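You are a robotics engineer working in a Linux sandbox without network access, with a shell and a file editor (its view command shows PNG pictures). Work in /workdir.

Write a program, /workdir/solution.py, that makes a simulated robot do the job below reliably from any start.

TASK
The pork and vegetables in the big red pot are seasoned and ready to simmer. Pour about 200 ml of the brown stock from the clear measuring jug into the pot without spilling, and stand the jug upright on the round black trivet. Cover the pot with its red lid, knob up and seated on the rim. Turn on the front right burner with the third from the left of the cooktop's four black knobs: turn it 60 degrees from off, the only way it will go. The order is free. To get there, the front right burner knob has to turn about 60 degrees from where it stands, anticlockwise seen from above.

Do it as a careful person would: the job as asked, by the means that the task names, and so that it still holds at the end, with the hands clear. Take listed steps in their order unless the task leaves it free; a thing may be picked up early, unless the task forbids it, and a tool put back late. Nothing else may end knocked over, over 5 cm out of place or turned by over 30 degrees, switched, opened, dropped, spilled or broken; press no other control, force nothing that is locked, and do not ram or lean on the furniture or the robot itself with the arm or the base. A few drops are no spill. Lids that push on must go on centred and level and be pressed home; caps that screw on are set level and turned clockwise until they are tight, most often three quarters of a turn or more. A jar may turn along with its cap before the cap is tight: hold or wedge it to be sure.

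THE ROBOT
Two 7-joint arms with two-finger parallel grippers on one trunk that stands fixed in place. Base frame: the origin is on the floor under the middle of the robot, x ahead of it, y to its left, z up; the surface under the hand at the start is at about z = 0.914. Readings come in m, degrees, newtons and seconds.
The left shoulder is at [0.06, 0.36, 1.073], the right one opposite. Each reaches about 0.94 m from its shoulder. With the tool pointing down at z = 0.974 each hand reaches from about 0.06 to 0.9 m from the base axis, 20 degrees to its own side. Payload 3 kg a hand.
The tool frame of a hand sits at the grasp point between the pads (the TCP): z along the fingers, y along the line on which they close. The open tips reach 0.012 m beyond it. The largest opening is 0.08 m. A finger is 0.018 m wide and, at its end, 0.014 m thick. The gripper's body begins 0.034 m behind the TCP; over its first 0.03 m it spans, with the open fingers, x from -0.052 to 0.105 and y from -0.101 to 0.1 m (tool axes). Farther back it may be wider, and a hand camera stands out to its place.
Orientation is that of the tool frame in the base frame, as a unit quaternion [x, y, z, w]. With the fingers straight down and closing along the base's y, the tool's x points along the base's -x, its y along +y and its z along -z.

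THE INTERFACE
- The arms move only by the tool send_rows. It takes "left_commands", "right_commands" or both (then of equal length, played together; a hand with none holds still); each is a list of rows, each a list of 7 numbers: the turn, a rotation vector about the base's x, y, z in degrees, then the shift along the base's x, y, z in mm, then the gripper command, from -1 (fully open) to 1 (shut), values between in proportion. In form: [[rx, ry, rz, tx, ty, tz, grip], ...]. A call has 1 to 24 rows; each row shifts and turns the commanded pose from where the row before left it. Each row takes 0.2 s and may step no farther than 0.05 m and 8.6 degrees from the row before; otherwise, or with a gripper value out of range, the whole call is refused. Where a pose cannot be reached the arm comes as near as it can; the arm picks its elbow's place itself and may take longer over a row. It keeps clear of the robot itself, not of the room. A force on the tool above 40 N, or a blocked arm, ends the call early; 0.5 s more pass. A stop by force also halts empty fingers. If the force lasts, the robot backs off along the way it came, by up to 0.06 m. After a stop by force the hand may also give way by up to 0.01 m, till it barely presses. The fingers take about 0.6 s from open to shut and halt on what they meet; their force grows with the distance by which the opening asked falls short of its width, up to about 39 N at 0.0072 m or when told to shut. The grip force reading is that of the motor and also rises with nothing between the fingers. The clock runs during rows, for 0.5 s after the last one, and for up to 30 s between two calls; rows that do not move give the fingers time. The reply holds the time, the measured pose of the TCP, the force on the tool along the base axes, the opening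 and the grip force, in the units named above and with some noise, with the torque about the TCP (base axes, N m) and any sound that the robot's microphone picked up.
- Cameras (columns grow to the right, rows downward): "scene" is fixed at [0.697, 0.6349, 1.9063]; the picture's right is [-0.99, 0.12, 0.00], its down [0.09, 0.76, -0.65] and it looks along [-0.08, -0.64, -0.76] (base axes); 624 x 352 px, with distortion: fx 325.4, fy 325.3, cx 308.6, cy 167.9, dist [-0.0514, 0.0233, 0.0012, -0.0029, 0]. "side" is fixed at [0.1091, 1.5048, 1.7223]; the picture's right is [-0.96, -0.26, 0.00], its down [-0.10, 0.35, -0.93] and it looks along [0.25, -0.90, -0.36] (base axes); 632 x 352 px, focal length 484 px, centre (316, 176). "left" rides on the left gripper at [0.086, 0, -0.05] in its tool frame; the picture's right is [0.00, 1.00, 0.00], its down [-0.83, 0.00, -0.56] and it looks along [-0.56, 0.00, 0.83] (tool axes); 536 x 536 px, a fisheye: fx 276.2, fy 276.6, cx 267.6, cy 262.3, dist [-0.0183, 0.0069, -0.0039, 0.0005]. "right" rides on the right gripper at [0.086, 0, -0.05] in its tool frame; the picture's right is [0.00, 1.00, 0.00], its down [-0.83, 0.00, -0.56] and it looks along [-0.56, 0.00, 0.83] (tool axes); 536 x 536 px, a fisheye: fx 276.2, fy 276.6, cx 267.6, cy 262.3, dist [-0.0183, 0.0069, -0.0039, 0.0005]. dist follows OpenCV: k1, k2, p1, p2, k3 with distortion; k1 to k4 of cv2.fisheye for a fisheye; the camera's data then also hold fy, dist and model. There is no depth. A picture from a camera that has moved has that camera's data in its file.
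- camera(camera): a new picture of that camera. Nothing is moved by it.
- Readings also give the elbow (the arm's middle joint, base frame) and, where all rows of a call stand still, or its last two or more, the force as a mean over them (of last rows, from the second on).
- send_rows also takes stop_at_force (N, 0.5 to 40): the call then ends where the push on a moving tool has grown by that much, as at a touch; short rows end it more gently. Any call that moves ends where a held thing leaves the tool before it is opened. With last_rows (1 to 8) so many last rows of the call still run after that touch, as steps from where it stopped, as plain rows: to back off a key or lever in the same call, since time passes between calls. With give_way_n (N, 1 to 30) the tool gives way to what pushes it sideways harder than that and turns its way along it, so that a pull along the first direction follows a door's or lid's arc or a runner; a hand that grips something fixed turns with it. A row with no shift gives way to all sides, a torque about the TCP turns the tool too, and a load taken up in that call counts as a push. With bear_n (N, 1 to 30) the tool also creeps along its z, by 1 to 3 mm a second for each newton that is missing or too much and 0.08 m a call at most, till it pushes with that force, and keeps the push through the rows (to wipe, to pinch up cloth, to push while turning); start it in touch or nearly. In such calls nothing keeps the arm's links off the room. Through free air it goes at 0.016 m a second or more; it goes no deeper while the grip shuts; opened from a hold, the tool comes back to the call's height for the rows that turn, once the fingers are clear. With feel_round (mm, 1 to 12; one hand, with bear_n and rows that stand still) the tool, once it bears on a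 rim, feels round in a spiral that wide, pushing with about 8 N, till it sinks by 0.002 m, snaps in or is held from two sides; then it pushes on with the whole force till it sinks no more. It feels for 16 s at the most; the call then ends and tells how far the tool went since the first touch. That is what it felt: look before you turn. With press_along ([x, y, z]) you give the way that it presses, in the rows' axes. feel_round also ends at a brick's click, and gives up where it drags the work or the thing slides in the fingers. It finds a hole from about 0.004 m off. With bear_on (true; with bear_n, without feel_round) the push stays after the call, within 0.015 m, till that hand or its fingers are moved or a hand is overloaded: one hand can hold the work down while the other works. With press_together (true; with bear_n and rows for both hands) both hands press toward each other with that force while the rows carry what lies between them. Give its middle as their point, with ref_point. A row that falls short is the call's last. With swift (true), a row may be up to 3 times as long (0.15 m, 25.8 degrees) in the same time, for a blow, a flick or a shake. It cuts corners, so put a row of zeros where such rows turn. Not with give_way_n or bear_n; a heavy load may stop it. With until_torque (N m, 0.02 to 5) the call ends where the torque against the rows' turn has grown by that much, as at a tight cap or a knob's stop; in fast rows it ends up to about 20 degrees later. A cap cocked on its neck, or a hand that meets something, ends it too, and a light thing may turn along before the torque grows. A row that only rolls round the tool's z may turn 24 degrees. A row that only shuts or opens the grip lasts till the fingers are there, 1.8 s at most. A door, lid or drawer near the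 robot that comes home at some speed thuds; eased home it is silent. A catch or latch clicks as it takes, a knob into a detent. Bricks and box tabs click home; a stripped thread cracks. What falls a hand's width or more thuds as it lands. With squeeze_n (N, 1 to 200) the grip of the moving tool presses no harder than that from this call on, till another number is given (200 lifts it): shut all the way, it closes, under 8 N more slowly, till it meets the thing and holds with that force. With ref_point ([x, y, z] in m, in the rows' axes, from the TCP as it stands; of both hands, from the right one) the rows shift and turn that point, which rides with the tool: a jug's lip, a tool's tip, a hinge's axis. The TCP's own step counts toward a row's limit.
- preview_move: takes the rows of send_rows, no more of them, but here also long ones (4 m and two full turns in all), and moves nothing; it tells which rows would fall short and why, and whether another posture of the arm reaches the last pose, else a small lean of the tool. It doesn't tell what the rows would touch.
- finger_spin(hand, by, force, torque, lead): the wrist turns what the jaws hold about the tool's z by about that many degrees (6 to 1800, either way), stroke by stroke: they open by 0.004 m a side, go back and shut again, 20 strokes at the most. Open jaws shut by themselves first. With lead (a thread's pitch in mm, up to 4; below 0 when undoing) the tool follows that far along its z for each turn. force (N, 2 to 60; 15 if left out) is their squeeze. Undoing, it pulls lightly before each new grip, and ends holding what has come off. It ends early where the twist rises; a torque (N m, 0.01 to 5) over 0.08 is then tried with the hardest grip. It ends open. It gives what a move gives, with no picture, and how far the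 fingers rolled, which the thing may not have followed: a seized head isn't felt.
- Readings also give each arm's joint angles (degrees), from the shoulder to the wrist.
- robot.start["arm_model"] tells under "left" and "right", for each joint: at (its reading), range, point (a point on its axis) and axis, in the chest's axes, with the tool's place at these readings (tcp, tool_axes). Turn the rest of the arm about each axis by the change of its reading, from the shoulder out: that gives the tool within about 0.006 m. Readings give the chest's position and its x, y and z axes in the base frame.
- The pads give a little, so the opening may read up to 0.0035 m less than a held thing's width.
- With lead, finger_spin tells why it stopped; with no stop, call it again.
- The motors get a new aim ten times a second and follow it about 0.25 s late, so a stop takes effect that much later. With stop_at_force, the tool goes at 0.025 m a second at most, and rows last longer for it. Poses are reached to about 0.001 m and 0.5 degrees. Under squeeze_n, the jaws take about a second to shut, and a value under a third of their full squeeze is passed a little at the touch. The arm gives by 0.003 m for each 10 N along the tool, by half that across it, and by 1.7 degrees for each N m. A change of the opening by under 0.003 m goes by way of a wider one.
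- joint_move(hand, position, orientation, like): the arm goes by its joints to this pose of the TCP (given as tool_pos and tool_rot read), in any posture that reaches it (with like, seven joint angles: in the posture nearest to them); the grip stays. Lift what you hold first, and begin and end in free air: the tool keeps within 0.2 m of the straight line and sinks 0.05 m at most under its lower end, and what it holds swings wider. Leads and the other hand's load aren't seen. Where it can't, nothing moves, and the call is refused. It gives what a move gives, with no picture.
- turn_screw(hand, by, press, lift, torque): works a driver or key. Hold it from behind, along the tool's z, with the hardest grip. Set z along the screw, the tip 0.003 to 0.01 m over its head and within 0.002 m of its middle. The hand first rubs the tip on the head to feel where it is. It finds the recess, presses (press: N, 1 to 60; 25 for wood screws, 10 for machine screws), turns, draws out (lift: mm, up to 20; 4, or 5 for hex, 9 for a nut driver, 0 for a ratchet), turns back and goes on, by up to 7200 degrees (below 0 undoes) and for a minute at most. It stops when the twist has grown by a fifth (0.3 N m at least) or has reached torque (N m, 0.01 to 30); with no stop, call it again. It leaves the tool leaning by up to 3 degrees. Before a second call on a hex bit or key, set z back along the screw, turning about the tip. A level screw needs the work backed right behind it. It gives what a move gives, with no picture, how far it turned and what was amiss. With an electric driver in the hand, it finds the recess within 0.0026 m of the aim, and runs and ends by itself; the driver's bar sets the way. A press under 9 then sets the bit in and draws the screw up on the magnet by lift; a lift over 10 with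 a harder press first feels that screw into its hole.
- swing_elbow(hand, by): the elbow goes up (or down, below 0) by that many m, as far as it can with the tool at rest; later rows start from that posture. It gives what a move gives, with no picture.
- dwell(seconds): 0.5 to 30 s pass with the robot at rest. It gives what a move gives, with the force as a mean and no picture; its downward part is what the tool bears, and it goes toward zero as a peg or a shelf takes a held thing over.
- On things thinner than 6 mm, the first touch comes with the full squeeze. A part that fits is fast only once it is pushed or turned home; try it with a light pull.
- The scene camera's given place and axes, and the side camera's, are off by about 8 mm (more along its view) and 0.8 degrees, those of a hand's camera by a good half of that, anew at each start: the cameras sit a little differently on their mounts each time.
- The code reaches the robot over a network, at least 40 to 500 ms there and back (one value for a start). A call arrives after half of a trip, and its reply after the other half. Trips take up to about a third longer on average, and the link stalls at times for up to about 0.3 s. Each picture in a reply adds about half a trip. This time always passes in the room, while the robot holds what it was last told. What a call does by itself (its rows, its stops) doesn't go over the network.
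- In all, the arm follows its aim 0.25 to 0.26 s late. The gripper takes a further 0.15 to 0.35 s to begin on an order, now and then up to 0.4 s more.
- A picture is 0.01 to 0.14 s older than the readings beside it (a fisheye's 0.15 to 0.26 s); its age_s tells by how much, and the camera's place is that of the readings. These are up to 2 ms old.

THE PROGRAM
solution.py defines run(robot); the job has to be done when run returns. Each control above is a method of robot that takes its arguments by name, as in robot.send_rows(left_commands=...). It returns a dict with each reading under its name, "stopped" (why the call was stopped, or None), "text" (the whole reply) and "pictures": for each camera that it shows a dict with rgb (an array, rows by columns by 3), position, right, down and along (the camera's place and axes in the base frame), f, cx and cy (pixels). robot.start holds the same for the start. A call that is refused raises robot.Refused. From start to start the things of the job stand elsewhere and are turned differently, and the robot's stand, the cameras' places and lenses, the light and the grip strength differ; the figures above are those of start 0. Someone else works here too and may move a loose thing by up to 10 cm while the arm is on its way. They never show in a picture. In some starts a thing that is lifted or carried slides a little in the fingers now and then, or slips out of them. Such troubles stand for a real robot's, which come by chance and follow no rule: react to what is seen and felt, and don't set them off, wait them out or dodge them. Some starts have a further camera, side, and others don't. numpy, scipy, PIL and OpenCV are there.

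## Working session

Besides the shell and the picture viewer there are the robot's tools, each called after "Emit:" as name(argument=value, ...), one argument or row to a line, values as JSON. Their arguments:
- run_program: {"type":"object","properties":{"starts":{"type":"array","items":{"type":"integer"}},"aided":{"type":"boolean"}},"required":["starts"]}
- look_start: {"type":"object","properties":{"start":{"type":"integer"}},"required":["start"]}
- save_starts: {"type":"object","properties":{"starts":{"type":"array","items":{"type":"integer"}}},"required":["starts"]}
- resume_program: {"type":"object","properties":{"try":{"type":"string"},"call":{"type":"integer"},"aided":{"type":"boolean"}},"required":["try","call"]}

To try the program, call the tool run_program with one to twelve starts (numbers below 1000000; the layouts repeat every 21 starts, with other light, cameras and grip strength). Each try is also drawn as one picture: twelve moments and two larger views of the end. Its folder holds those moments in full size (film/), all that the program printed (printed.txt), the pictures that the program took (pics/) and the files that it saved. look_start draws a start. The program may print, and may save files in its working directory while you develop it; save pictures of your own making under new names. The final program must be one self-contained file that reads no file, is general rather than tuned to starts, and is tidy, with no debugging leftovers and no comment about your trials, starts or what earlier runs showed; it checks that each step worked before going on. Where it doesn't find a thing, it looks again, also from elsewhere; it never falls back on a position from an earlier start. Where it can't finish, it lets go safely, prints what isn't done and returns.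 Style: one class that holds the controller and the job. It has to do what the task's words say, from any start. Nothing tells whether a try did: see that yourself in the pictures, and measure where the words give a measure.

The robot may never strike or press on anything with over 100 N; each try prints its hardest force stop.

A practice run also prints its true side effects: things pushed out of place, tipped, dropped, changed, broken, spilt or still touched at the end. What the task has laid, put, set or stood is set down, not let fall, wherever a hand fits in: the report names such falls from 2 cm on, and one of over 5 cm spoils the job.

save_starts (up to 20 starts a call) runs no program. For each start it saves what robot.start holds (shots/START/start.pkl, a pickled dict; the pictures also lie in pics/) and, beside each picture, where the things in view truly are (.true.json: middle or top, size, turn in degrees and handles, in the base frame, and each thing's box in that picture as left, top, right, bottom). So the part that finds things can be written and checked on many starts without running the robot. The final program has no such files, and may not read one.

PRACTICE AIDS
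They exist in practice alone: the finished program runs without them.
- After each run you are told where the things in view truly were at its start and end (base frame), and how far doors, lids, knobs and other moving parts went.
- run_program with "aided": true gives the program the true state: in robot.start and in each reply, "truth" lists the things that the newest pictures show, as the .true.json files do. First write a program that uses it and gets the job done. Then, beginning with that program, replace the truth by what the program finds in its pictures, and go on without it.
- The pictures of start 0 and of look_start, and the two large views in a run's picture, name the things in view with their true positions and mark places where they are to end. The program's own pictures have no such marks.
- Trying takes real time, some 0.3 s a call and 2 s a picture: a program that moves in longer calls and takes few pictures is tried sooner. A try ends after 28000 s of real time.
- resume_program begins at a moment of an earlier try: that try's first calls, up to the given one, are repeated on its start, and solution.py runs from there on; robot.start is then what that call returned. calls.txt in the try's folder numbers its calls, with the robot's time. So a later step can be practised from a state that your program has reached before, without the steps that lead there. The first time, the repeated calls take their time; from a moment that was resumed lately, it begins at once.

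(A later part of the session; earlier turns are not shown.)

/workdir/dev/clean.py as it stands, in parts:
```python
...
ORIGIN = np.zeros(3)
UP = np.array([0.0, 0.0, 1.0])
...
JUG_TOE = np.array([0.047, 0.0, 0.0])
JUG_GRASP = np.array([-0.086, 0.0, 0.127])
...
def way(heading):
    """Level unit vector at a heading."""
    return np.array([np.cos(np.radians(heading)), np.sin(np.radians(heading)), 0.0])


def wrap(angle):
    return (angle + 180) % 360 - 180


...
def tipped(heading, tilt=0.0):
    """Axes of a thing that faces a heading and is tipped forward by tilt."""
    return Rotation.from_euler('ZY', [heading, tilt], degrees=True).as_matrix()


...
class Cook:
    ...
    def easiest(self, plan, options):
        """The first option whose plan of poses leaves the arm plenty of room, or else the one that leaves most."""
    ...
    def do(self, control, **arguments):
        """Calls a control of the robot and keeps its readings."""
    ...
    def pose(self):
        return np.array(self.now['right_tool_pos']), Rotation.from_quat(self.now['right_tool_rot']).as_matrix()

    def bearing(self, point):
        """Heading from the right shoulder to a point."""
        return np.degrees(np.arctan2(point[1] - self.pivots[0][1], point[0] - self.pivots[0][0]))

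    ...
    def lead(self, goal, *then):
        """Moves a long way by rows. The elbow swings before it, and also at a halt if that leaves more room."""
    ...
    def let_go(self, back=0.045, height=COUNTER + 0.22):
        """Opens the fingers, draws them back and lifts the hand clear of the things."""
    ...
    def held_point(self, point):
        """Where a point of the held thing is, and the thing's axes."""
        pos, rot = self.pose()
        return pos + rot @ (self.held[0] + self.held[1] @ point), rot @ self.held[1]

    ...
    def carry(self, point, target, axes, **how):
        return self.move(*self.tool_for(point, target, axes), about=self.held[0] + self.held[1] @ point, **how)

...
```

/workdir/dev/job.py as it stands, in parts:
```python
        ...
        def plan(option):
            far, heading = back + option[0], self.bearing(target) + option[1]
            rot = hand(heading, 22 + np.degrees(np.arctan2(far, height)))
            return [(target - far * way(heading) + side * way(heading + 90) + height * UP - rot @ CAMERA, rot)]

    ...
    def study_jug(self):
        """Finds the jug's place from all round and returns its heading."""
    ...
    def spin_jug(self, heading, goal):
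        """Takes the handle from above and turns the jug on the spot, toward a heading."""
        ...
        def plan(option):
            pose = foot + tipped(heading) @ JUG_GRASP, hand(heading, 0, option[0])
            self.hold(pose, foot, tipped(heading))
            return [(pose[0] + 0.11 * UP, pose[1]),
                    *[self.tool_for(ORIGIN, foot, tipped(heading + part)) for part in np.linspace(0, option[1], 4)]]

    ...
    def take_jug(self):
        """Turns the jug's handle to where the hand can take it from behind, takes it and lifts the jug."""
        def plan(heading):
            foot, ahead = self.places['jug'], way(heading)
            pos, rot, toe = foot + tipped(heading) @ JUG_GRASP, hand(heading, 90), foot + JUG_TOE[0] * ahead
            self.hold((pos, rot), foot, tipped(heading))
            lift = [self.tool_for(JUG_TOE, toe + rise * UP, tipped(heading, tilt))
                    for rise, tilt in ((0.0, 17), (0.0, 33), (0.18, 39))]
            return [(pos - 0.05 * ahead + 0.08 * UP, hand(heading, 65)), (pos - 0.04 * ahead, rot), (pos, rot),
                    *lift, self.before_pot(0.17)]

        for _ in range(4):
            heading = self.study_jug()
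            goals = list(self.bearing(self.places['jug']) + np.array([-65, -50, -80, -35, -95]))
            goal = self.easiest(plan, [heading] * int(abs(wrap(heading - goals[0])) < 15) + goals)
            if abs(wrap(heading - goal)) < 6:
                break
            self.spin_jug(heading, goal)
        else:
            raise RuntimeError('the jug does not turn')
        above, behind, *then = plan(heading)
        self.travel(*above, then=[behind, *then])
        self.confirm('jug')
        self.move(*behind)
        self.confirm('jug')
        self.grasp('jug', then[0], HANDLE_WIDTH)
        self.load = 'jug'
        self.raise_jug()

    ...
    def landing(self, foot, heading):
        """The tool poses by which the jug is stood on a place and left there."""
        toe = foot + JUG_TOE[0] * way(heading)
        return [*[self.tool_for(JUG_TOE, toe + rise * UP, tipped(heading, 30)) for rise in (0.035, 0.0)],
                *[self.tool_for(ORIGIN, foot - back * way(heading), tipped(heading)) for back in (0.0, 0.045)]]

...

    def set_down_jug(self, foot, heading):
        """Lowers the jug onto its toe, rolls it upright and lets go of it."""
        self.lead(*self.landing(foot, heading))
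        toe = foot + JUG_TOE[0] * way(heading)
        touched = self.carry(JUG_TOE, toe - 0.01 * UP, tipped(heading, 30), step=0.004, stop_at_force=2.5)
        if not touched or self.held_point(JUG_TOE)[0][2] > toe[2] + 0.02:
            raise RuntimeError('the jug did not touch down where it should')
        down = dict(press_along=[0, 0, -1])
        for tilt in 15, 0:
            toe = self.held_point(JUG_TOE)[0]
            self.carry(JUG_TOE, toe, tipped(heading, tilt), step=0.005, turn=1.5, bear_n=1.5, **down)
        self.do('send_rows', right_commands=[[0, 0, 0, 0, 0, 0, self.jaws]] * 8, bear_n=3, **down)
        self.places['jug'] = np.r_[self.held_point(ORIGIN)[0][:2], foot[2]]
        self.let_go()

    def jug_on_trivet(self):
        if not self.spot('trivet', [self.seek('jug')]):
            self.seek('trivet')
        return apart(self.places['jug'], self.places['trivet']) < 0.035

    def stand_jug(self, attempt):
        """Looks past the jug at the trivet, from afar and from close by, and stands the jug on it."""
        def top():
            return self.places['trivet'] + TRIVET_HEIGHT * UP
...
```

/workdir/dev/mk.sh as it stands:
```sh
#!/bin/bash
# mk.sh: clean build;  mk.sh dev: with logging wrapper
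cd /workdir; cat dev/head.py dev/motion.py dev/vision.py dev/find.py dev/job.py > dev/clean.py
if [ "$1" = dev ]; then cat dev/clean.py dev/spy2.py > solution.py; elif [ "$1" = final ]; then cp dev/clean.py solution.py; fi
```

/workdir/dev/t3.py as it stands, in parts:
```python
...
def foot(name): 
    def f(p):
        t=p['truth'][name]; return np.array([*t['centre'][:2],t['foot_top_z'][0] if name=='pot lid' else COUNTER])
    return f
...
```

```bash
cd /workdir; cat dev/vision.py dev/find.py; cat dev/spy2.py; ls runs
```

```text
    # ------------------------------------------------------------------ pictures

    def look(self):
        """A picture from the hand, once it has come to rest."""
        self.do('dwell', seconds=0.5)
        return self.develop(self.robot.camera(camera='right')['pictures']['right'], self.now['right_gripper_width'])

    def develop(self, picture, opening):
        """Adds the logarithm of the colours to a picture, blank where it shows the hand or nothing."""
        rows, columns = np.indices(picture['rgb'].shape[:2])
        u, v = np.abs(columns - picture['cx']), rows - picture['cy']
        inner = 1330 * opening - 16
        fingers = (v > 58) & (u > inner) & (u < inner + 72 + 0.7 * (v - 58))
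        hidden = fingers | (v > 168 - u ** 2 / 1400) | (np.hypot(u, v) > 272)
        log = np.log(picture['rgb'].astype(np.float32) + 10)
        return dict(picture, log=np.where(hidden[..., None], np.nan, log).astype(np.float32),
                    place=picture['position'] + self.camera_shift,
                    axes=np.array([picture['right'], picture['down'], picture['along']]).T)

    def eye(self, picture, mount=None):
        """Place and axes of the camera, corrected for how it sits on its mount."""
        mount = self.mount if mount is None else mount
        return picture['place'] + picture['axes'] @ mount[:3], picture['axes'] @ turned(mount[3:])

    def sample(self, picture, points):
        """The log colours at which a grid of points in the room shows in a picture."""
        place, axes = self.eye(picture)
        rays = ((points - place) @ axes).astype(np.float32)
        off = np.maximum(np.hypot(rays[..., 0], rays[..., 1]), 1e-9)
        angle = np.arctan2(off, rays[..., 2])
        scale = angle * np.polyval([*picture['dist'][::-1], 1], angle ** 2) / off
        u, v = picture['f'] * rays[..., 0] * scale + picture['cx'], picture['fy'] * rays[..., 1] * scale + picture['cy']
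        return cv2.remap(picture['log'], u.astype(np.float32), v.astype(np.float32), cv2.INTER_LINEAR,
                         borderValue=(np.nan,) * 3)

    @staticmethod
    def plane(low, high, height, pitch):
        """A level grid of points; x runs along its rows."""
        x, y = np.meshgrid(np.arange(low[0], high[0], pitch), np.arange(low[1], high[1], pitch))
        return np.dstack([x, y, np.full_like(x, height)])

    def grain_matches(self, pictures):
        """Pairs of camera rays that meet in the same patch of the counter's grain."""
        pitch, half, span = 0.0012, 18, 12
        grid, maps = self.plane((0.33, -0.65), (0.8, 0.45), COUNTER, pitch), []
        for picture in pictures:
            grey = self.sample(picture, grid) @ np.float32(BRIGHT)
            grain = cv2.GaussianBlur(grey, (0, 0), 1) - cv2.GaussianBlur(grey, (0, 0), 4)
            rough = cv2.blur(np.float32(~(np.abs(grain) < 0.05)), (2 * half + 1, 2 * half + 1))
            maps.append((np.clip(np.nan_to_num(grain), -0.025, 0.025), rough < 0.02))
        pairs, rays, edge = [], [], half + span
        for i, j in itertools.combinations(range(len(pictures)), 2):
            usable = (maps[i][1] & maps[j][1])[edge:-edge:half, edge:-edge:half]
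            for row, column in np.argwhere(usable) * half + edge:
                fit = cv2.matchTemplate(maps[j][0][row - edge:row + edge + 1, column - edge:column + edge + 1],
                                        maps[i][0][row - half:row + half + 1, column - half:column + half + 1],
                                        cv2.TM_CCOEFF_NORMED)
                _, top, _, (u, v) = cv2.minMaxLoc(fit)
                rivals = cv2.circle(fit.copy(), (u, v), 4, -1, -1)
                if top > 0.3 and 0 < min(u, v) and max(u, v) < 2 * span and rivals.max() < 0.72 * top:
                    offset = pitch * np.array([summit(fit[v], u) - span, summit(fit[:, u], v) - span, 0])
                    eyes = self.eye(pictures[i]), self.eye(pictures[j])
                    pairs.append((i, j))
                    rays.append([(grid[row, column] + k * offset - eyes[k][0]) @ eyes[k][1] for k in (0, 1)])
        return np.array(pairs), np.array(rays)

    def pad_rays(self, hand_view):
        """Camera rays to the corners of the black pads, in a picture that is given in the tool frame."""
        place, axes = self.eye(hand_view)
        steps, rays = 0.0004 * np.arange(-30, 31), []
        outward, forward = np.meshgrid(steps, steps)
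        for corner in PAD_CORNERS:
            patch = corner + np.dstack([0 * outward, np.sign(corner[1]) * outward, forward])
            grey = cv2.GaussianBlur(self.sample(hand_view, patch) @ BRIGHT, (0, 0), 1.5)
            across = np.gradient(grey[5:20].mean(0))
            column = 18 + across[18:-15].argmax()
            along = np.gradient(grey[:, column - 16:column - 5].mean(1))
            row = 15 + along[15:-15].argmax()
            offset = np.array([0, np.sign(corner[1]) * (summit(across, column) - 30), summit(along, row) - 30])
            rays.append((corner + 0.0004 * offset - place) @ axes)
        return np.array(rays)

    def calibrate(self, pictures):
        """Finds how the camera sits on its mount. Returns how many patches agree with the result."""
        hand_view = dict(pictures[0], place=CAMERA, axes=CAMERA_AXES,
                         log=np.log(np.mean([picture['rgb'] for picture in pictures], 0, np.float32) + 10))

        def gaps(mount):
            places, axes = (np.array(part)[pairs] for part in zip(*[self.eye(picture, mount) for picture in pictures]))
            ways = np.einsum('nkij,nkj->nki', axes, rays)
            hits = places + ways * ((COUNTER - places[..., 2]) / ways[..., 2])[..., None]
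            return (hits[:, 0, :2] - hits[:, 1, :2]) / 0.0004

        def misfit(mount):
            place, axes = self.eye(hand_view, mount)
            ways = pads @ axes.T
            hits = place + ways * (PAD_CORNERS[:, :1] - place[0]) / ways[:, :1]
            counter = np.arcsinh(gaps(mount).ravel()) * min(1.0, np.sqrt(20 / len(pairs)))
            return np.r_[counter, trust * (hits - PAD_CORNERS).ravel() / 0.0002, mount[:3] / 0.005, mount[3:] / 0.008]

        for trust in 0.0, 1.0:
            (pairs, rays), pads = self.grain_matches(pictures), self.pad_rays(hand_view)
            if len(pairs) < 10:
                return 0
            self.mount = least_squares(misfit, self.mount, loss='soft_l1', x_scale=0.005).x
        return int((np.abs(gaps(self.mount)).max(1) < 2).sum())

    # ------------------------------------------------------------------ finding things

    def votes(self, pictures, ring, near, reach):
        """A grid of places around near, and for each the share of a ring's edge that shows around it."""
        pitch = min(0.002, ring.radius / 10)
        size = int(ring.radius / pitch) + 3
        margin = reach + size * pitch
        grid = self.plane(near - margin, near + margin, near[2] + ring.height, pitch)
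        x, y = np.meshgrid(*[np.arange(-size, size + 1.0)] * 2)
        far = np.maximum(np.hypot(x, y), 1)
        band = np.exp(-0.5 * (far - ring.radius / pitch) ** 2)
        band /= band.sum()
        fall, seen = np.zeros((2, *grid.shape[:2])), np.zeros(grid.shape[:2])
        for picture in pictures:
            shade = cv2.GaussianBlur(self.sample(picture, grid) @ ring.colour, (7, 7), 1.0)
            slope = np.array(np.gradient(shade)[::-1])
            steep = np.hypot(*slope)
            fall -= np.nan_to_num(slope / np.hypot(steep, 0.025))
            seen += np.isfinite(steep)
        agree = cv2.filter2D(fall[0], -1, band * x / far) + cv2.filter2D(fall[1], -1, band * y / far)
        share = agree / np.maximum(cv2.filter2D(seen, -1, band), 0.6 * np.sqrt(len(pictures)))
        return grid[size:-size, size:-size] - ring.height * UP, share[size:-size, size:-size]

    def edge(self, picture, ring, foot, axes, reach):
        """Rays to a ring's edge within reach of where it is thought to be, and how many spokes were in view."""
        angles = np.linspace(0, 2 * np.pi, 120, endpoint=False)
        spokes = np.c_[np.cos(angles), np.sin(angles), 0 * angles] @ axes.T
        centre, place = foot + ring.height * axes[:, 2], self.eye(picture)[0]
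        pitch = max(0.0002, np.linalg.norm(centre - place) / 1000)
        radii = ring.radius + pitch * np.arange(-int(reach / pitch) - 8, int(reach / pitch) + 9)
        shade = self.sample(picture, centre + radii[None, :, None] * spokes[:, None]) @ ring.colour
        fall = -np.gradient(cv2.GaussianBlur(shade, (13, 1), 2.5), axis=1)[:, 7:-7]
        whole = np.isfinite(fall).all(1)
        rays = []
        for spoke, profile in zip(spokes[whole], fall[whole]):
            at = profile.argmax()
            if 0 < at < len(profile) - 1 and profile[at] > 0.008:
                point = centre + spoke * (radii[7] + pitch * summit(profile, at))
                rays.append([*place, *point - place, ring.radius, ring.height])
        return np.reshape(rays, (-1, 8)), whole.sum()

    def fit(self, pictures, rings, foot, loose=False):
        """The exact foot and axes of a thing near a place, and the share of its visible edges that agree.

        Unless it is loose, the thing is taken to stand level at the given height."""
        def misfit(x):
            axes = turned([x[3], x[4], 0])
            places, ways = (rays[:, :3] - foot - x[:3]) @ axes, rays[:, 3:6] @ axes
            hits = places + ways * ((rays[:, 7] - places[:, 2]) / ways[:, 2])[:, None]
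            return np.r_[np.hypot(hits[:, 0], hits[:, 1]) - rays[:, 6] - x[5], x * stiffness]

        stiffness = np.array([0, 0, 0.05, 0.01, 0.01, 10] if loose else [0, 0, 1000, 1000, 1000, 1])
        x = np.zeros(6)
        for reach in 0.008, 0.004, 0.003:
            found = [self.edge(picture, ring, foot + x[:3], turned([x[3], x[4], 0]), reach)
                     for picture in pictures for ring in rings]
            rays, visible = np.vstack([part[0] for part in found]), sum(part[1] for part in found)
            if len(rays) < 12:
                return foot, np.eye(3), 0.0
            x = least_squares(misfit, x, loss='soft_l1', f_scale=reach / 10, x_scale=1 / (1 + stiffness)).x
        return foot + x[:3], turned([x[3], x[4], 0]), (np.abs(misfit(x)[:-6]) < 0.0015).sum() / max(visible, 40)

    def candidates(self, pictures, rings, near, reach, count=3):
        """The likeliest feet of a thing within reach of a place, each with a score from 0 to 1, the best first."""
        grid, share = self.votes(pictures, rings[0], near, reach)
        found = []
        for _ in range(count):
            at = np.unravel_index(share.argmax(), share.shape)
            foot, _, agree = self.fit(pictures, rings, grid[at])
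            found.append((share[at] * agree, foot))
            share[np.linalg.norm(grid - grid[at], axis=2) < 0.03] = -1
        return sorted(found, key=lambda candidate: -candidate[0])

    def jug_heading(self, pictures, foot):
        """Where the spout points, by the red scale, the handle and the rim; and how far that leads other headings."""
        def wall(height, first, last):
            return [(JUG_TOE[0] + 0.09 * height) * way(angle) + height * UP for angle in np.arange(first, last, 2.0)]

        scale = wall(0.123, 70, 112) + wall(0.0975, 70, 102) + wall(0.0975, 90, 102) + wall(0.071, 90, 102)
        handle = [[x, y, 0.132] for x in np.linspace(-0.094, -0.068, 12) for y in (-0.0108, 0.0108)]
        spout = [[0.0735 - 0.85 * abs(y), y, 0.145] for y in np.linspace(-0.026, 0.026, 20)]
        total = np.zeros(360)
        for points, across, colour, weight in ((scale, 0.006 * UP, RED, 1.0), (handle, 0.002 * way(90), BRIGHT, 1.0),
                                               (spout, 0.002 * way(0), BRIGHT, 0.5)):
            score = np.zeros(360)
            for picture in pictures:
                before, on, after = (self.swept(picture, foot, points + side * across) @ colour for side in (-1, 0, 1))
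                if colour is RED:
                    sign = np.clip(np.minimum(on - before, on - after), -0.03, 0.03)
                else:
                    sign = np.minimum(np.hypot(after - before, 2 * on - before - after), 0.04)
                if np.isfinite(sign).any():
                    score += np.nan_to_num(sign - np.nanmedian(sign)).mean(1)
            if colour is BRIGHT:
                score -= 0.5 * (np.roll(score, 8) + np.roll(score, -8))
            score -= np.median(score)
            total += weight * score / (1e-9 + 1.5 * np.median(np.abs(score)))
        return wrap(float(total.argmax())), total.max() - np.roll(total, -total.argmax())[26:-25].max()

    def knob_heading(self, picture, foot):
        """Where the white line on a knob points."""
        line = np.array([[x, 0.0, 0.028] for x in np.linspace(0.005, 0.014, 10)])
        left, on, right = (self.swept(picture, foot, line + [0, y, 0]) @ BRIGHT for y in (-0.003, 0.0, 0.003))
        ridge = np.nan_to_num(on - np.maximum(left, right)).mean(1)
        if ridge.max() < 0.25:
            raise RuntimeError('the line on the knob is not to be seen')
        return np.angle(np.maximum(ridge - ridge.max() / 2, 0) @ np.exp(1j * np.radians(np.arange(360))), deg=True)

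    def swept(self, picture, foot, points):
        """The log colours at points of an upright thing, for each whole degree of its heading."""
        return self.sample(picture, foot + np.einsum('hij,pj->hpi', HEADINGS, points))


# ---- dev wrapper: logs calls, saves pictures
import contextlib as _cl, pickle as _pk, sys as _sys, time as _time, traceback as _tb
class _Spy:
    def __init__(s, robot):
        s.r = robot; s.start = robot.start; s.Refused = robot.Refused; s.t0 = _time.time(); s.lim = np.array(robot.start['arm_model']['right']['range']); s.n = 0
    def __getattr__(s, name):
        def call(**k):
            s.n += 1; t = _time.time()
            try: r = getattr(s.r, name)(**k)
            except s.Refused as e:
                print('#%d REFUSED %s after %.0f s: %s' % (s.n, name, _time.time() - t, e), flush=True); raise
            if 'right_tool_pos' in r:
                q = np.array(r['right_joint angles']); m = np.minimum(q - s.lim[:, 0], s.lim[:, 1] - q).min()
                print('#%d %5.1f %4.0f+%.0f %-4s' % (s.n, r['clock'], t - s.t0, _time.time() - t, name[:4]), ' '.join('%.4f' % x for x in r['right_tool_pos']), 'F', r['right_wrist_force'], 'M', r['right_moment'], 'mF', r.get('right_mean force', ''), 'g', r['right_grasp_force'], 'w', r['right_gripper_width'], 'q', np.round(q).astype(int), 'elb %.3f' % r['right_elbow'][1], 'BAD' if m < 3 or r['right_elbow'][1] < -0.41 else '', (r['stopped'] or '')[:150], 'SOUND %s' % r['sound'] if r.get('sound') else '', flush=True)
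                if 'thud' in r['text'] or 'heard' in r['text']: print('   TEXT', [l for l in r['text'].split('\n') if 'thud' in l or 'heard' in l])
            return r
        return call
def _short(x):
    if isinstance(x, np.ndarray): return np.round(x, 4).tolist() if x.size <= 6 else '..'
    if isinstance(x, (float, np.floating)): return round(float(x), 3)
    if isinstance(x, (tuple, list)): return [_short(y) for y in x[:3]]
    if isinstance(x, dict): return 'pic'
    return x
def _trace(name, show):
    f = getattr(Cook, name)
    def g(self, *a, **k):
        if not show: print('>>', name, [x for x in a if isinstance(x, (str, int))], flush=True)
        r = f(self, *a, **k)
        if show: print('   ==', name, [x for x in a if isinstance(x, str)], _short(r), _short(self.mount) if name == 'calibrate' else '', flush=True)
        return r
    setattr(Cook, name, g)
_FAKE = globals().get('_FAKE')
if not _FAKE:
    _look = Cook.look
    def _saving(self):
        p = _look(self); self.count = getattr(self, 'count', 0) + 1
        name = 'snap_%02d_%s' % (self.count, _sys._getframe(1).f_code.co_name); print('   ', name)
        _pk.dump(dict({k: v for k, v in p.items() if k != 'log'}, tool=self.pose(), opening=self.now['right_gripper_width'], mount=self.mount, shift=self.camera_shift, places=dict(self.places)), open(name + '.pkl', 'wb'))
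        return p
    Cook.look = _saving
    _fit = Cook.fit
    def _fit2(self, *a, **k):
        r = _fit(self, *a, **k)
        if _sys._getframe(1).f_code.co_name != 'candidates': print('   == fit', _sys._getframe(1).f_code.co_name, _short(r[0]), 'tilt', np.degrees(turn_of(r[1]))[:2].round(1), 'agree %.2f' % r[2])
        return r
    Cook.fit = _fit2
    for _n in 'calibrate candidates jug_heading knob_heading weigh'.split(): _trace(_n, True)
for _n in 'survey pour_stock study_jug spin_jug raise_jug feel_jug stand_jug set_down_jug take_lid cover_pot set_down_lid turn_on_burner recover free_hand seek confirm'.split(): _trace(_n, False)
def run(robot):
    with open('log.txt', 'w') as f, _cl.redirect_stdout(f):
        try: Cook(_Spy(robot)).work()
        except Exception: print('CRASH', _tb.format_exc().replace('\n', ' | ')[-900:])
    print(''.join(l[:200] for l in open('log.txt') if any(k in l for k in ('CRASH', 'REFUSED', 'Trouble', 'Poured', 'done'))))
003_start0
004_start0
005_start0
006_start0
007_start0
008_start4
009_start1
010_start1
011_start3
012_start27
012_start40
012_start43
012_start7
013_start102
013_start104
013_start107
013_start110
013_start113
013_start114
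013_start115
013_start116
013_start117
013_start118
013_start119
013_start120
014_start206
014_start210
014_start214
014_start218
```

```bash
cd /workdir; ls runs/014*; d=$(ls -d runs/014*210*); grep -n "bear_n\|stop_at_force" $d/log.txt | cut -c1-330 | head -40
```

```text
runs/014_start206:
calls.txt
film
film.png
log.txt
pics
printed.txt
snap_01_sweep.pkl
snap_02_sweep.pkl
snap_03_sweep.pkl
snap_04_sweep.pkl
snap_05_view.pkl
snap_06_view.pkl
snap_07_view.pkl
snap_08_view.pkl
snap_09_confirm.pkl
snap_10_view.pkl
snap_11_view.pkl
snap_12_view.pkl
snap_13_view.pkl
snap_14_confirm.pkl
snap_15_view.pkl
snap_16_view.pkl
snap_17_view.pkl
snap_18_view.pkl
snap_19_confirm.pkl
snap_20_view.pkl
snap_21_view.pkl
snap_22_view.pkl
snap_23_view.pkl
snap_24_confirm.pkl
snap_25_confirm.pkl
snap_26_pour_stock.pkl
snap_27_confirm.pkl
snap_28_stand_jug.pkl
snap_29_confirm.pkl
snap_30_view.pkl
snap_31_view.pkl
snap_32_confirm.pkl
snap_33_cover_pot.pkl
snap_34_confirm.pkl
snap_35_cover_pot.pkl
snap_36_read_knob.pkl
snap_37_read_knob.pkl
solution.py

runs/014_start210:
calls.txt
film
film.png
log.txt
pics
printed.txt
snap_01_sweep.pkl
snap_02_sweep.pkl
snap_03_sweep.pkl
snap_04_sweep.pkl
snap_05_view.pkl
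snap_06_view.pkl
snap_07_view.pkl
snap_08_view.pkl
snap_09_confirm.pkl
snap_10_view.pkl
snap_11_view.pkl
snap_12_view.pkl
snap_13_view.pkl
snap_14_confirm.pkl
snap_15_confirm.pkl
snap_16_pour_stock.pkl
snap_17_confirm.pkl
snap_18_stand_jug.pkl
snap_19_confirm.pkl
snap_20_view.pkl
snap_21_view.pkl
snap_22_confirm.pkl
snap_23_cover_pot.pkl
snap_24_confirm.pkl
snap_25_cover_pot.pkl
snap_26_read_knob.pkl
snap_27_read_knob.pkl
solution.py

runs/014_start214:
calls.txt
film
film.png
log.txt
pics
printed.txt
snap_01_sweep.pkl
snap_02_sweep.pkl
snap_03_sweep.pkl
snap_04_sweep.pkl
snap_05_view.pkl
snap_06_view.pkl
snap_07_view.pkl
snap_08_view.pkl
snap_09_confirm.pkl
snap_10_view.pkl
snap_11_view.pkl
snap_12_view.pkl
snap_13_view.pkl
snap_14_confirm.pkl
snap_15_confirm.pkl
snap_16_pour_stock.pkl
snap_17_confirm.pkl
snap_18_stand_jug.pkl
snap_19_confirm.pkl
snap_20_view.pkl
snap_21_view.pkl
snap_22_confirm.pkl
snap_23_cover_pot.pkl
snap_24_confirm.pkl
snap_25_cover_pot.pkl
snap_26_read_knob.pkl
snap_27_read_knob.pkl
solution.py

runs/014_start218:
calls.txt
film
film.png
log.txt
pics
printed.txt
snap_01_sweep.pkl
snap_02_sweep.pkl
snap_03_sweep.pkl
snap_04_sweep.pkl
snap_05_view.pkl
snap_06_view.pkl
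snap_07_view.pkl
snap_08_view.pkl
snap_09_confirm.pkl
snap_10_view.pkl
snap_11_view.pkl
snap_12_view.pkl
snap_13_view.pkl
snap_14_confirm.pkl
snap_15_confirm.pkl
snap_16_pour_stock.pkl
snap_17_confirm.pkl
snap_18_stand_jug.pkl
snap_19_confirm.pkl
snap_20_view.pkl
snap_21_view.pkl
snap_22_confirm.pkl
snap_23_cover_pot.pkl
snap_24_confirm.pkl
snap_25_cover_pot.pkl
snap_26_read_knob.pkl
snap_27_read_knob.pkl
solution.py
```

```bash
cd /workdir; for s in 210 206 218 214; do echo "=== $s"; awk '/>> stand_jug/{p=1} />> take_lid/{p=0} p' runs/014_start$s/log.txt | grep -v dwel | sed 's/ q \[.*elb/ elb/' | cut -c1-210 | awk '/>> set_down_jug/{p=1} p||/weigh/' | head -18; done
```

```text
=== 210
   == weigh [] [4.0588, -0.1262] 
   == weigh [] [4.025, -0.1177] 
>> set_down_jug []
#149 223.5 3313+9 send 0.5190 0.2362 1.1436 F [0.2, 0.8, -3.9] M [-0.03, 0.12, -0.03] mF  g 24.9 w 0.022 elb -0.247   
#150 226.3 3322+11 send 0.5190 0.2365 1.1096 F [-0.8, -0.1, -4.1] M [-0.06, 0.14, 0.03] mF  g 24.9 w 0.022 elb -0.240  stopped in row 10 (right hand): the force on the tool changed by as much as was asked; the 
#151 229.2 3333+12 send 0.4760 0.2280 1.0920 F [0.0, 0.6, -3.9] M [-0.07, 0.23, -0.02] mF  g 25.2 w 0.022 elb -0.234   
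#152 232.0 3345+15 send 0.4385 0.2190 1.0703 F [0.6, -0.6, -3.2] M [-0.07, 0.21, 0.04] mF  g 25.0 w 0.022 elb -0.218   
#153 234.2 3360+8 send 0.4381 0.2190 1.0695 F [-0.6, 0.3, -0.6] M [0.04, -0.09, 0.0] mF [-0.41, -0.14, -0.92] g 25.3 w 0.022 elb -0.217   
#154 235.5 3368+43 send 0.4388 0.2194 1.0693 F [0.4, 0.4, -0.3] M [0.02, -0.01, -0.01] mF [-0.1, 0.07, -0.28] g 0.1 w 0.0495 elb -0.218   
#155 237.6 3411+121 send 0.3946 0.2091 1.0682 F [-0.1, 0.1, 0.0] M [-0.01, -0.02, 0.02] mF  g 0.1 w 0.0495 elb -0.222   
#156 239.1 3532+41 send 0.3935 0.2100 1.1347 F [0.1, 0.0, 0.2] M [0.01, 0.0, 0.03] mF  g 0.1 w 0.0495 elb -0.246   
>> seek ['jug']
#157 240.5 3574+3 send 0.3934 0.2099 1.1349 F [-0.4, 0.1, -0.3] M [0.0, 0.0, -0.02] mF [0.14, -0.16, -0.1] g 0.1 w 0.08 elb -0.246   
#158 242.9 3577+6 join 0.4626 0.2352 1.1833 F [0.1, 0.5, -0.5] M [0.04, 0.01, -0.04] mF  g 0.1 w 0.08 elb -0.221   
    snap_20_view
   == candidates [] [[0.84, [0.5125, 0.2355, 0.932]], [0.07, [0.4948, 0.2241, 0.932]], [0.064, [0.5486, 0.2578, 0.932]]] 
   == candidates [] [[0.719, [0.5238, 0.2378, 0.914]], [0.039, [0.5436, 0.2234, 0.914]], [0.024, [0.5325, 0.2007, 0.914]]] 
>> cover_pot [0]
=== 206
   == weigh [] [4.0338, -0.1156] 
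   == weigh [] [4.0425, -0.1154] 
>> set_down_jug []
#207 318.5 3193+10 send 0.5186 0.2051 1.1434 F [-0.2, 0.1, -4.1] M [-0.03, 0.15, -0.03] mF  g 24.7 w 0.022 elb -0.262   
#208 321.3 3203+14 send 0.5165 0.2057 1.1087 F [0.1, 0.6, -3.2] M [-0.07, 0.07, 0.01] mF  g 25.3 w 0.022 elb -0.256  stopped in row 10 (right hand): the force on the tool changed by as much as was asked; the co
#209 323.9 3217+15 send 0.4751 0.1972 1.0917 F [-0.7, 0.1, -3.8] M [-0.03, 0.26, -0.01] mF  g 25.4 w 0.022 elb -0.252   
#210 326.8 3232+14 send 0.4371 0.1891 1.0659 F [0.8, -0.9, -1.5] M [0.02, -0.01, 0.02] mF  g 24.7 w 0.022 elb -0.229   
#211 329.0 3246+9 send 0.4371 0.1891 1.0658 F [0.2, 0.0, -0.5] M [0.02, -0.1, 0.04] mF [-0.27, -0.13, -0.76] g 25.4 w 0.022 elb -0.229   
#212 330.4 3255+6 send 0.4369 0.1893 1.0648 F [-0.8, -1.6, 0.6] M [-0.01, 0.0, -0.03] mF [-0.26, -0.18, 0.09] g 0.0 w 0.0499 elb -0.229   
#213 331.9 3261+5 send 0.3927 0.1811 1.0667 F [-0.2, -0.3, -0.2] M [0.02, -0.01, -0.01] mF  g 0.1 w 0.0499 elb -0.235   
#214 333.4 3267+3 send 0.3935 0.1822 1.1325 F [0.3, -0.6, 0.1] M [-0.03, 0.05, -0.01] mF  g 0.1 w 0.0499 elb -0.258   
>> seek ['jug']
#215 334.6 3270+3 send 0.3933 0.1819 1.1324 F [-0.1, -0.2, 0.1] M [0.02, 0.03, -0.02] mF [0.3, -0.01, 0.1] g 0.0 w 0.08 elb -0.258   
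#216 337.2 3274+6 join 0.4615 0.2053 1.1834 F [0.1, -0.2, -0.1] M [0.02, 0.0, 0.03] mF  g 0.1 w 0.08 elb -0.244   
    snap_30_view
   == candidates [] [[0.614, [0.5118, 0.2046, 0.932]], [0.061, [0.4933, 0.1947, 0.932]], [0.024, [0.4988, 0.1704, 0.932]]] 
   == candidates [] [[0.62, [0.5221, 0.2066, 0.914]], [0.04, [0.4801, 0.2308, 0.914]], [0.026, [0.4965, 0.2051, 0.914]]] 
>> cover_pot [0]
=== 218
   == weigh [] [3.94, -0.1083] 
   == weigh [] [4.0125, -0.0924] 
>> set_down_jug []
#153 219.4 3058+7 send 0.5104 0.2119 1.1435 F [0.3, 0.6, -4.0] M [0.0, 0.15, 0.0] mF  g 24.9 w 0.0218 elb -0.249   
#154 222.2 3065+12 send 0.5096 0.2133 1.1070 F [-0.4, -0.6, -2.9] M [-0.08, 0.05, -0.03] mF  g 25.2 w 0.0218 elb -0.240  stopped in row 11 (right hand): the force on the tool changed by as much as was asked; th
#155 224.8 3077+15 send 0.4671 0.2041 1.0874 F [0.4, 0.1, -4.6] M [-0.01, 0.25, -0.01] mF  g 24.9 w 0.0218 elb -0.238   
#156 227.6 3092+17 send 0.4295 0.1964 1.0628 F [-0.1, -0.1, -2.7] M [0.02, 0.14, 0.01] mF  g 24.5 w 0.0218 elb -0.215   
#157 229.8 3109+10 send 0.4294 0.1968 1.0622 F [0.8, -0.5, -0.1] M [0.03, -0.02, 0.02] mF [-0.75, -0.14, -1.01] g 25.1 w 0.0218 elb -0.215   
#158 230.9 3119+3 send 0.4296 0.1969 1.0621 F [-0.4, 0.0, 0.5] M [0.0, 0.01, 0.01] mF [0.34, -0.09, -0.15] g 0.1 w 0.0499 elb -0.215   
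#159 232.3 3122+3 send 0.3854 0.1879 1.0579 F [1.0, -1.0, 0.2] M [0.02, 0.01, 0.02] mF  g 0.1 w 0.0499 elb -0.219   
#160 233.5 3125+3 join 0.3853 0.1882 1.0581 F [0.5, -0.8, 0.3] M [0.0, 0.0, 0.0] mF  g 0.2 w 0.0499 elb -0.227   
#161 234.9 3128+3 send 0.3849 0.1881 1.1336 F [0.4, -0.7, 0.7] M [0.02, 0.03, 0.02] mF  g 0.2 w 0.0499 elb -0.251   
>> seek ['jug']
#162 236.2 3131+3 send 0.3849 0.1880 1.1336 F [0.1, -0.6, 1.2] M [0.01, -0.01, 0.0] mF [-0.02, -0.15, -0.23] g 0.1 w 0.0796 elb -0.251   
#163 238.0 3134+4 join 0.4195 0.2001 1.1589 F [-0.5, 0.2, 0.0] M [-0.04, 0.01, -0.03] mF  g 0.0 w 0.0796 elb -0.235   
#164 239.6 3139+5 join 0.4539 0.2126 1.1829 F [0.0, 0.1, 0.3] M [0.02, -0.02, 0.0] mF  g 0.0 w 0.0796 elb -0.238   
    snap_20_view
   == candidates [] [[0.801, [0.5108, 0.2125, 0.932]], [0.067, [0.4871, 0.2008, 0.932]], [0.049, [0.516, 0.2465, 0.932]]] 
=== 214
   == weigh [] [4.025, -0.118] 
   == weigh [] [4.01, -0.1085] 
>> set_down_jug []
#137 247.5 2932+10 send 0.5788 0.3224 1.1404 F [0.1, -0.1, -4.3] M [-0.03, 0.12, -0.01] mF  g 32.1 w 0.0219 elb -0.158   
#138 250.3 2942+11 send 0.5839 0.3215 1.1103 F [0.0, -0.2, -2.5] M [-0.03, 0.04, 0.01] mF  g 32.2 w 0.0219 elb -0.155  stopped in row 9 (right hand): the force on the tool changed by as much as was asked; the c
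#139 253.3 2953+13 send 0.5405 0.3120 1.0924 F [-0.3, -0.9, -3.4] M [-0.09, 0.23, -0.02] mF  g 31.6 w 0.0219 elb -0.160   
#140 256.5 2966+16 send 0.5041 0.3042 1.0635 F [0.9, 0.1, -3.6] M [-0.03, 0.34, 0.04] mF  g 31.6 w 0.0219 elb -0.150   
#141 259.0 2982+11 send 0.5039 0.3042 1.0616 F [-0.1, 0.7, -0.2] M [0.03, -0.12, -0.01] mF [-0.73, -0.03, -0.82] g 32.3 w 0.0219 elb -0.149   
#142 260.5 2992+5 send 0.5038 0.3043 1.0617 F [0.5, 0.5, 0.9] M [-0.01, -0.03, 0.01] mF [0.17, 0.1, 0.11] g 0.0 w 0.0497 elb -0.148   
#143 262.2 2998+5 send 0.4606 0.2950 1.0632 F [-0.1, 0.6, -0.4] M [0.01, -0.01, -0.02] mF  g 0.0 w 0.0497 elb -0.157   
#144 264.0 3003+5 send 0.4619 0.2960 1.1351 F [-0.8, 1.0, -0.7] M [0.0, 0.0, -0.02] mF  g 0.1 w 0.0497 elb -0.176   
>> seek ['jug']
#145 265.6 3007+3 send 0.4619 0.2960 1.1350 F [-0.3, 0.5, 0.2] M [0.04, -0.01, 0.02] mF [-0.03, -0.3, 0.12] g 0.0 w 0.0799 elb -0.176   
#146 267.9 3011+4 join 0.4978 0.2976 1.1589 F [0.8, -0.6, -0.4] M [0.0, -0.02, -0.05] mF  g 0.1 w 0.0799 elb -0.127   
#147 270.3 3015+5 join 0.5332 0.3002 1.1833 F [0.0, 0.4, 0.8] M [0.0, 0.02, 0.0] mF  g 0.0 w 0.0799 elb -0.109   
    snap_20_view
   == candidates [] [[0.721, [0.5856, 0.3219, 0.932]], [0.086, [0.6085, 0.3436, 0.932]], [0.076, [0.5624, 0.3056, 0.932]]] 
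   == candidates [] [[0.814, [0.5864, 0.3222, 0.914]], [0.059, [0.6139, 0.3507, 0.914]], [0.023, [0.6251, 0.3151, 0.914]]] 
```

```bash
cd /workdir; nproc; free -g | head -2; for d in runs/012_start7 runs/012_start27 runs/013_start102 runs/013_start115 runs/014_start210; do echo == $d; (cat $d/log.txt 2>/dev/null || cat $d/printed.txt) | grep '^#' | head -14 | cut -c1-40 | tr '\n' ';' | sed 's/ 0\.[0-9]*//g; s/ -0\.[0-9]*//g'; echo; done; grep '^#' runs/014_start210/log.txt | awk '{split($3,a,"+"); if (a[2]>40) print $1,$2,$3,$4,$5,$6,$7}'
```

```text
2
               total        used        free      shared  buff/cache   available
Mem:               3           0           3           0           0           3
== runs/012_start7

== runs/012_start27

== runs/013_start102

== runs/013_start115

== runs/014_start210
#1   3.8    0+7 send 1.38;#2   6.2    7+4 join 1.26;#3   7.3   11+4 dwel 1.26;#5  10.7   18+5 join 1.26;#6  11.8   23+3 dwel 1.26;#8  13.6   31+3 join 1.22;#9  15.2   34+3 join 1.186;#10  16.3   37+2 dwel 1.18;#12  18.8   42+6 join 1.2;#13  19.9   48+3 dwel 1.2;#15  24.5   58+9 send 1.2;#16  26.1   66+5 join 1.1;#17  27.2   71+2 dwel 1.1;#19  28.7   77+4 join 1.1;
#64 99.8 307+41 send 0.6022 -0.3322 1.2883
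#76 117.0 421+54 send 0.7119 -0.3572 1.2326
#88 132.8 583+128 send 0.7422 -0.3636 1.2372
#89 134.3 711+208 dwel 0.7421 -0.3636 1.2374
#90 135.7 920+185 dwel 0.7427 -0.3638 1.2369
#91 137.6 1105+221 send 0.7276 -0.3604 1.2338
#92 139.1 1326+135 dwel 0.7277 -0.3603 1.2338
#93 140.5 1461+121 dwel 0.7277 -0.3603 1.2338
#94 141.9 1581+98 dwel 0.7277 -0.3603 1.2338
#95 143.3 1679+100 dwel 0.7277 -0.3603 1.2338
#96 144.7 1779+98 dwel 0.7277 -0.3603 1.2338
#97 146.1 1877+60 dwel 0.7277 -0.3603 1.2338
#100 150.5 1957+57 send 0.7481 -0.3657 1.2356
#101 151.9 2015+149 dwel 0.7482 -0.3656 1.2358
#102 153.3 2164+115 dwel 0.7482 -0.3656 1.2358
#103 154.8 2279+108 send 0.7272 -0.3602 1.2347
#104 156.2 2387+61 dwel 0.7273 -0.3602 1.2345
#105 157.6 2448+68 dwel 0.7273 -0.3602 1.2345
#112 167.7 2559+95 send 0.7494 -0.3651 1.2367
#113 169.1 2653+96 dwel 0.7491 -0.3647 1.2365
#114 170.5 2749+105 dwel 0.7491 -0.3647 1.2366
#115 172.0 2854+95 send 0.7275 -0.3608 1.2347
#116 173.4 2949+65 dwel 0.7275 -0.3611 1.2346
#124 185.7 3060+92 send 0.5930 -0.3311 1.2890
#154 235.5 3368+43 send 0.4388 0.2194 1.0693
#155 237.6 3411+121 send 0.3946 0.2091 1.0682
#156 239.1 3532+41 send 0.3935 0.2100 1.1347
#185 284.0 3722+95 send 0.8990 -0.3995 1.1100
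#186 286.0 3816+61 send 0.8995 -0.3997 1.1091
```

```bash
cd /workdir; python - <<'E'
import re
p='dev/job.py'; s=open(p).read()
old=s[s.index("        for _ in range(4):\n            heading = self.study_jug()"):s.index("        above, behind, *then = plan(heading)")]
new='''        heading = self.study_jug()
        goals = list(self.bearing(self.places['jug']) + np.array([-65, -50, -80, -35, -95]))
        goal = self.easiest(plan, [heading] * int(abs(wrap(heading - goals[0])) < 30) + goals)
        for _ in range(3):
            if abs(wrap(heading - goal)) > 6:
                self.spin_jug(heading, goal)
                heading = self.study_jug()
        if abs(wrap(heading - goal)) > 6:
            raise RuntimeError('the jug does not turn')
'''
s=s.replace(old,new)
old=s[s.index("    def set_down_jug(self, foot, heading):"):s.index("    def jug_on_trivet(self):")]
new='''    def set_down_jug(self, foot, heading):
        """Lowers the jug onto its toe, rolls it upright and lets go of it.

        If it turns in the fingers on the way, the hand ends too high and rolls on by as much."""
        def roll(tilt):
            press = dict(bear_n=3, press_along=[0, 0, -1])
            self.carry(JUG_TOE, self.held_point(JUG_TOE)[0], tipped(heading, tilt), step=0.005, turn=1.5, **press)
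            self.do('send_rows', right_commands=[[0, 0, 0, 0, 0, 0, self.jaws]] * 6, **press)

        self.lead(*self.landing(foot, heading))
        toe = foot + JUG_TOE[0] * way(heading)
        touched = self.carry(JUG_TOE, toe - 0.01 * UP, tipped(heading, 30), step=0.004, stop_at_force=2.5)
        if not touched or self.held_point(JUG_TOE)[0][2] > toe[2] + 0.02:
            raise RuntimeError('the jug did not touch down where it should')
        roll(15)
        roll(0)
        rest = np.degrees((self.pose()[0][2] - foot[2] - JUG_GRASP[2]) / (JUG_TOE[0] - JUG_GRASP[0]))
        if rest > 1.5:
            roll(-min(rest, 8))
        self.places['jug'] = np.r_[self.held_point(ORIGIN)[0][:2], foot[2]]
        self.let_go()

'''
s=s.replace(old,new)
open(p,'w').write(s)
E
cat dev/ft.sh; dev/mk.sh; timeout 560 dev/ft.sh 0 0 0 20 | tail -30
```

```text
#!/bin/bash
# ft.sh jitter chance from to
cd /workdir; m=$(( ($3+$4)/2 )); export OPENBLAS_NUM_THREADS=1
(python dev/fake2.py $1 $2 $(seq $3 $m) > /tmp/f1 2>&1 & python dev/fake2.py $1 $2 $(seq $((m+1)) $4) > /tmp/f2 2>&1; wait)
cat /tmp/f1 /tmp/f2 > /tmp/f; grep -c OK /tmp/f
awk '/ m /{if(!n++){m=99;e=0;p=9;l=9;h=9} if($7<m)m=$7; if($9<e)e=$9; if($11>r)r=$11; if($13<p)p=$13; if($15<l)l=$15; if($17<h)h=$17} END{print "m",m,"elb",e,"err",r,"post",p,"left",l,"hand",h}' /tmp/f
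grep -E "FAIL|arm|Error|line " /tmp/f | sed -E "s/'!!!! moved [a-z]+',? ?//g; s/'Trouble: (it is not|the [a-z]+ is no longer)[^']*',? ?//g; s/Trouble: the arm//g" | cut -c1-220
21
m 13.1 elb -0.386 err 0.0002 post 0.12 left 0.206 hand 0.0306
```

```bash
cd /workdir; sed -i 's/self.jaws\]\] \* 6, \*\*press)/self.jaws]] * 8, **press)/' dev/job.py; dev/mk.sh dev; python -c "import ast;ast.parse(open('solution.py').read())"; grep -n "\*\*press" solution.py
```

```text
833:            self.carry(JUG_TOE, self.held_point(JUG_TOE)[0], tipped(heading, tilt), step=0.005, turn=1.5, **press)
834:            self.do('send_rows', right_commands=[[0, 0, 0, 0, 0, 0, self.jaws]] * 8, **press)
```

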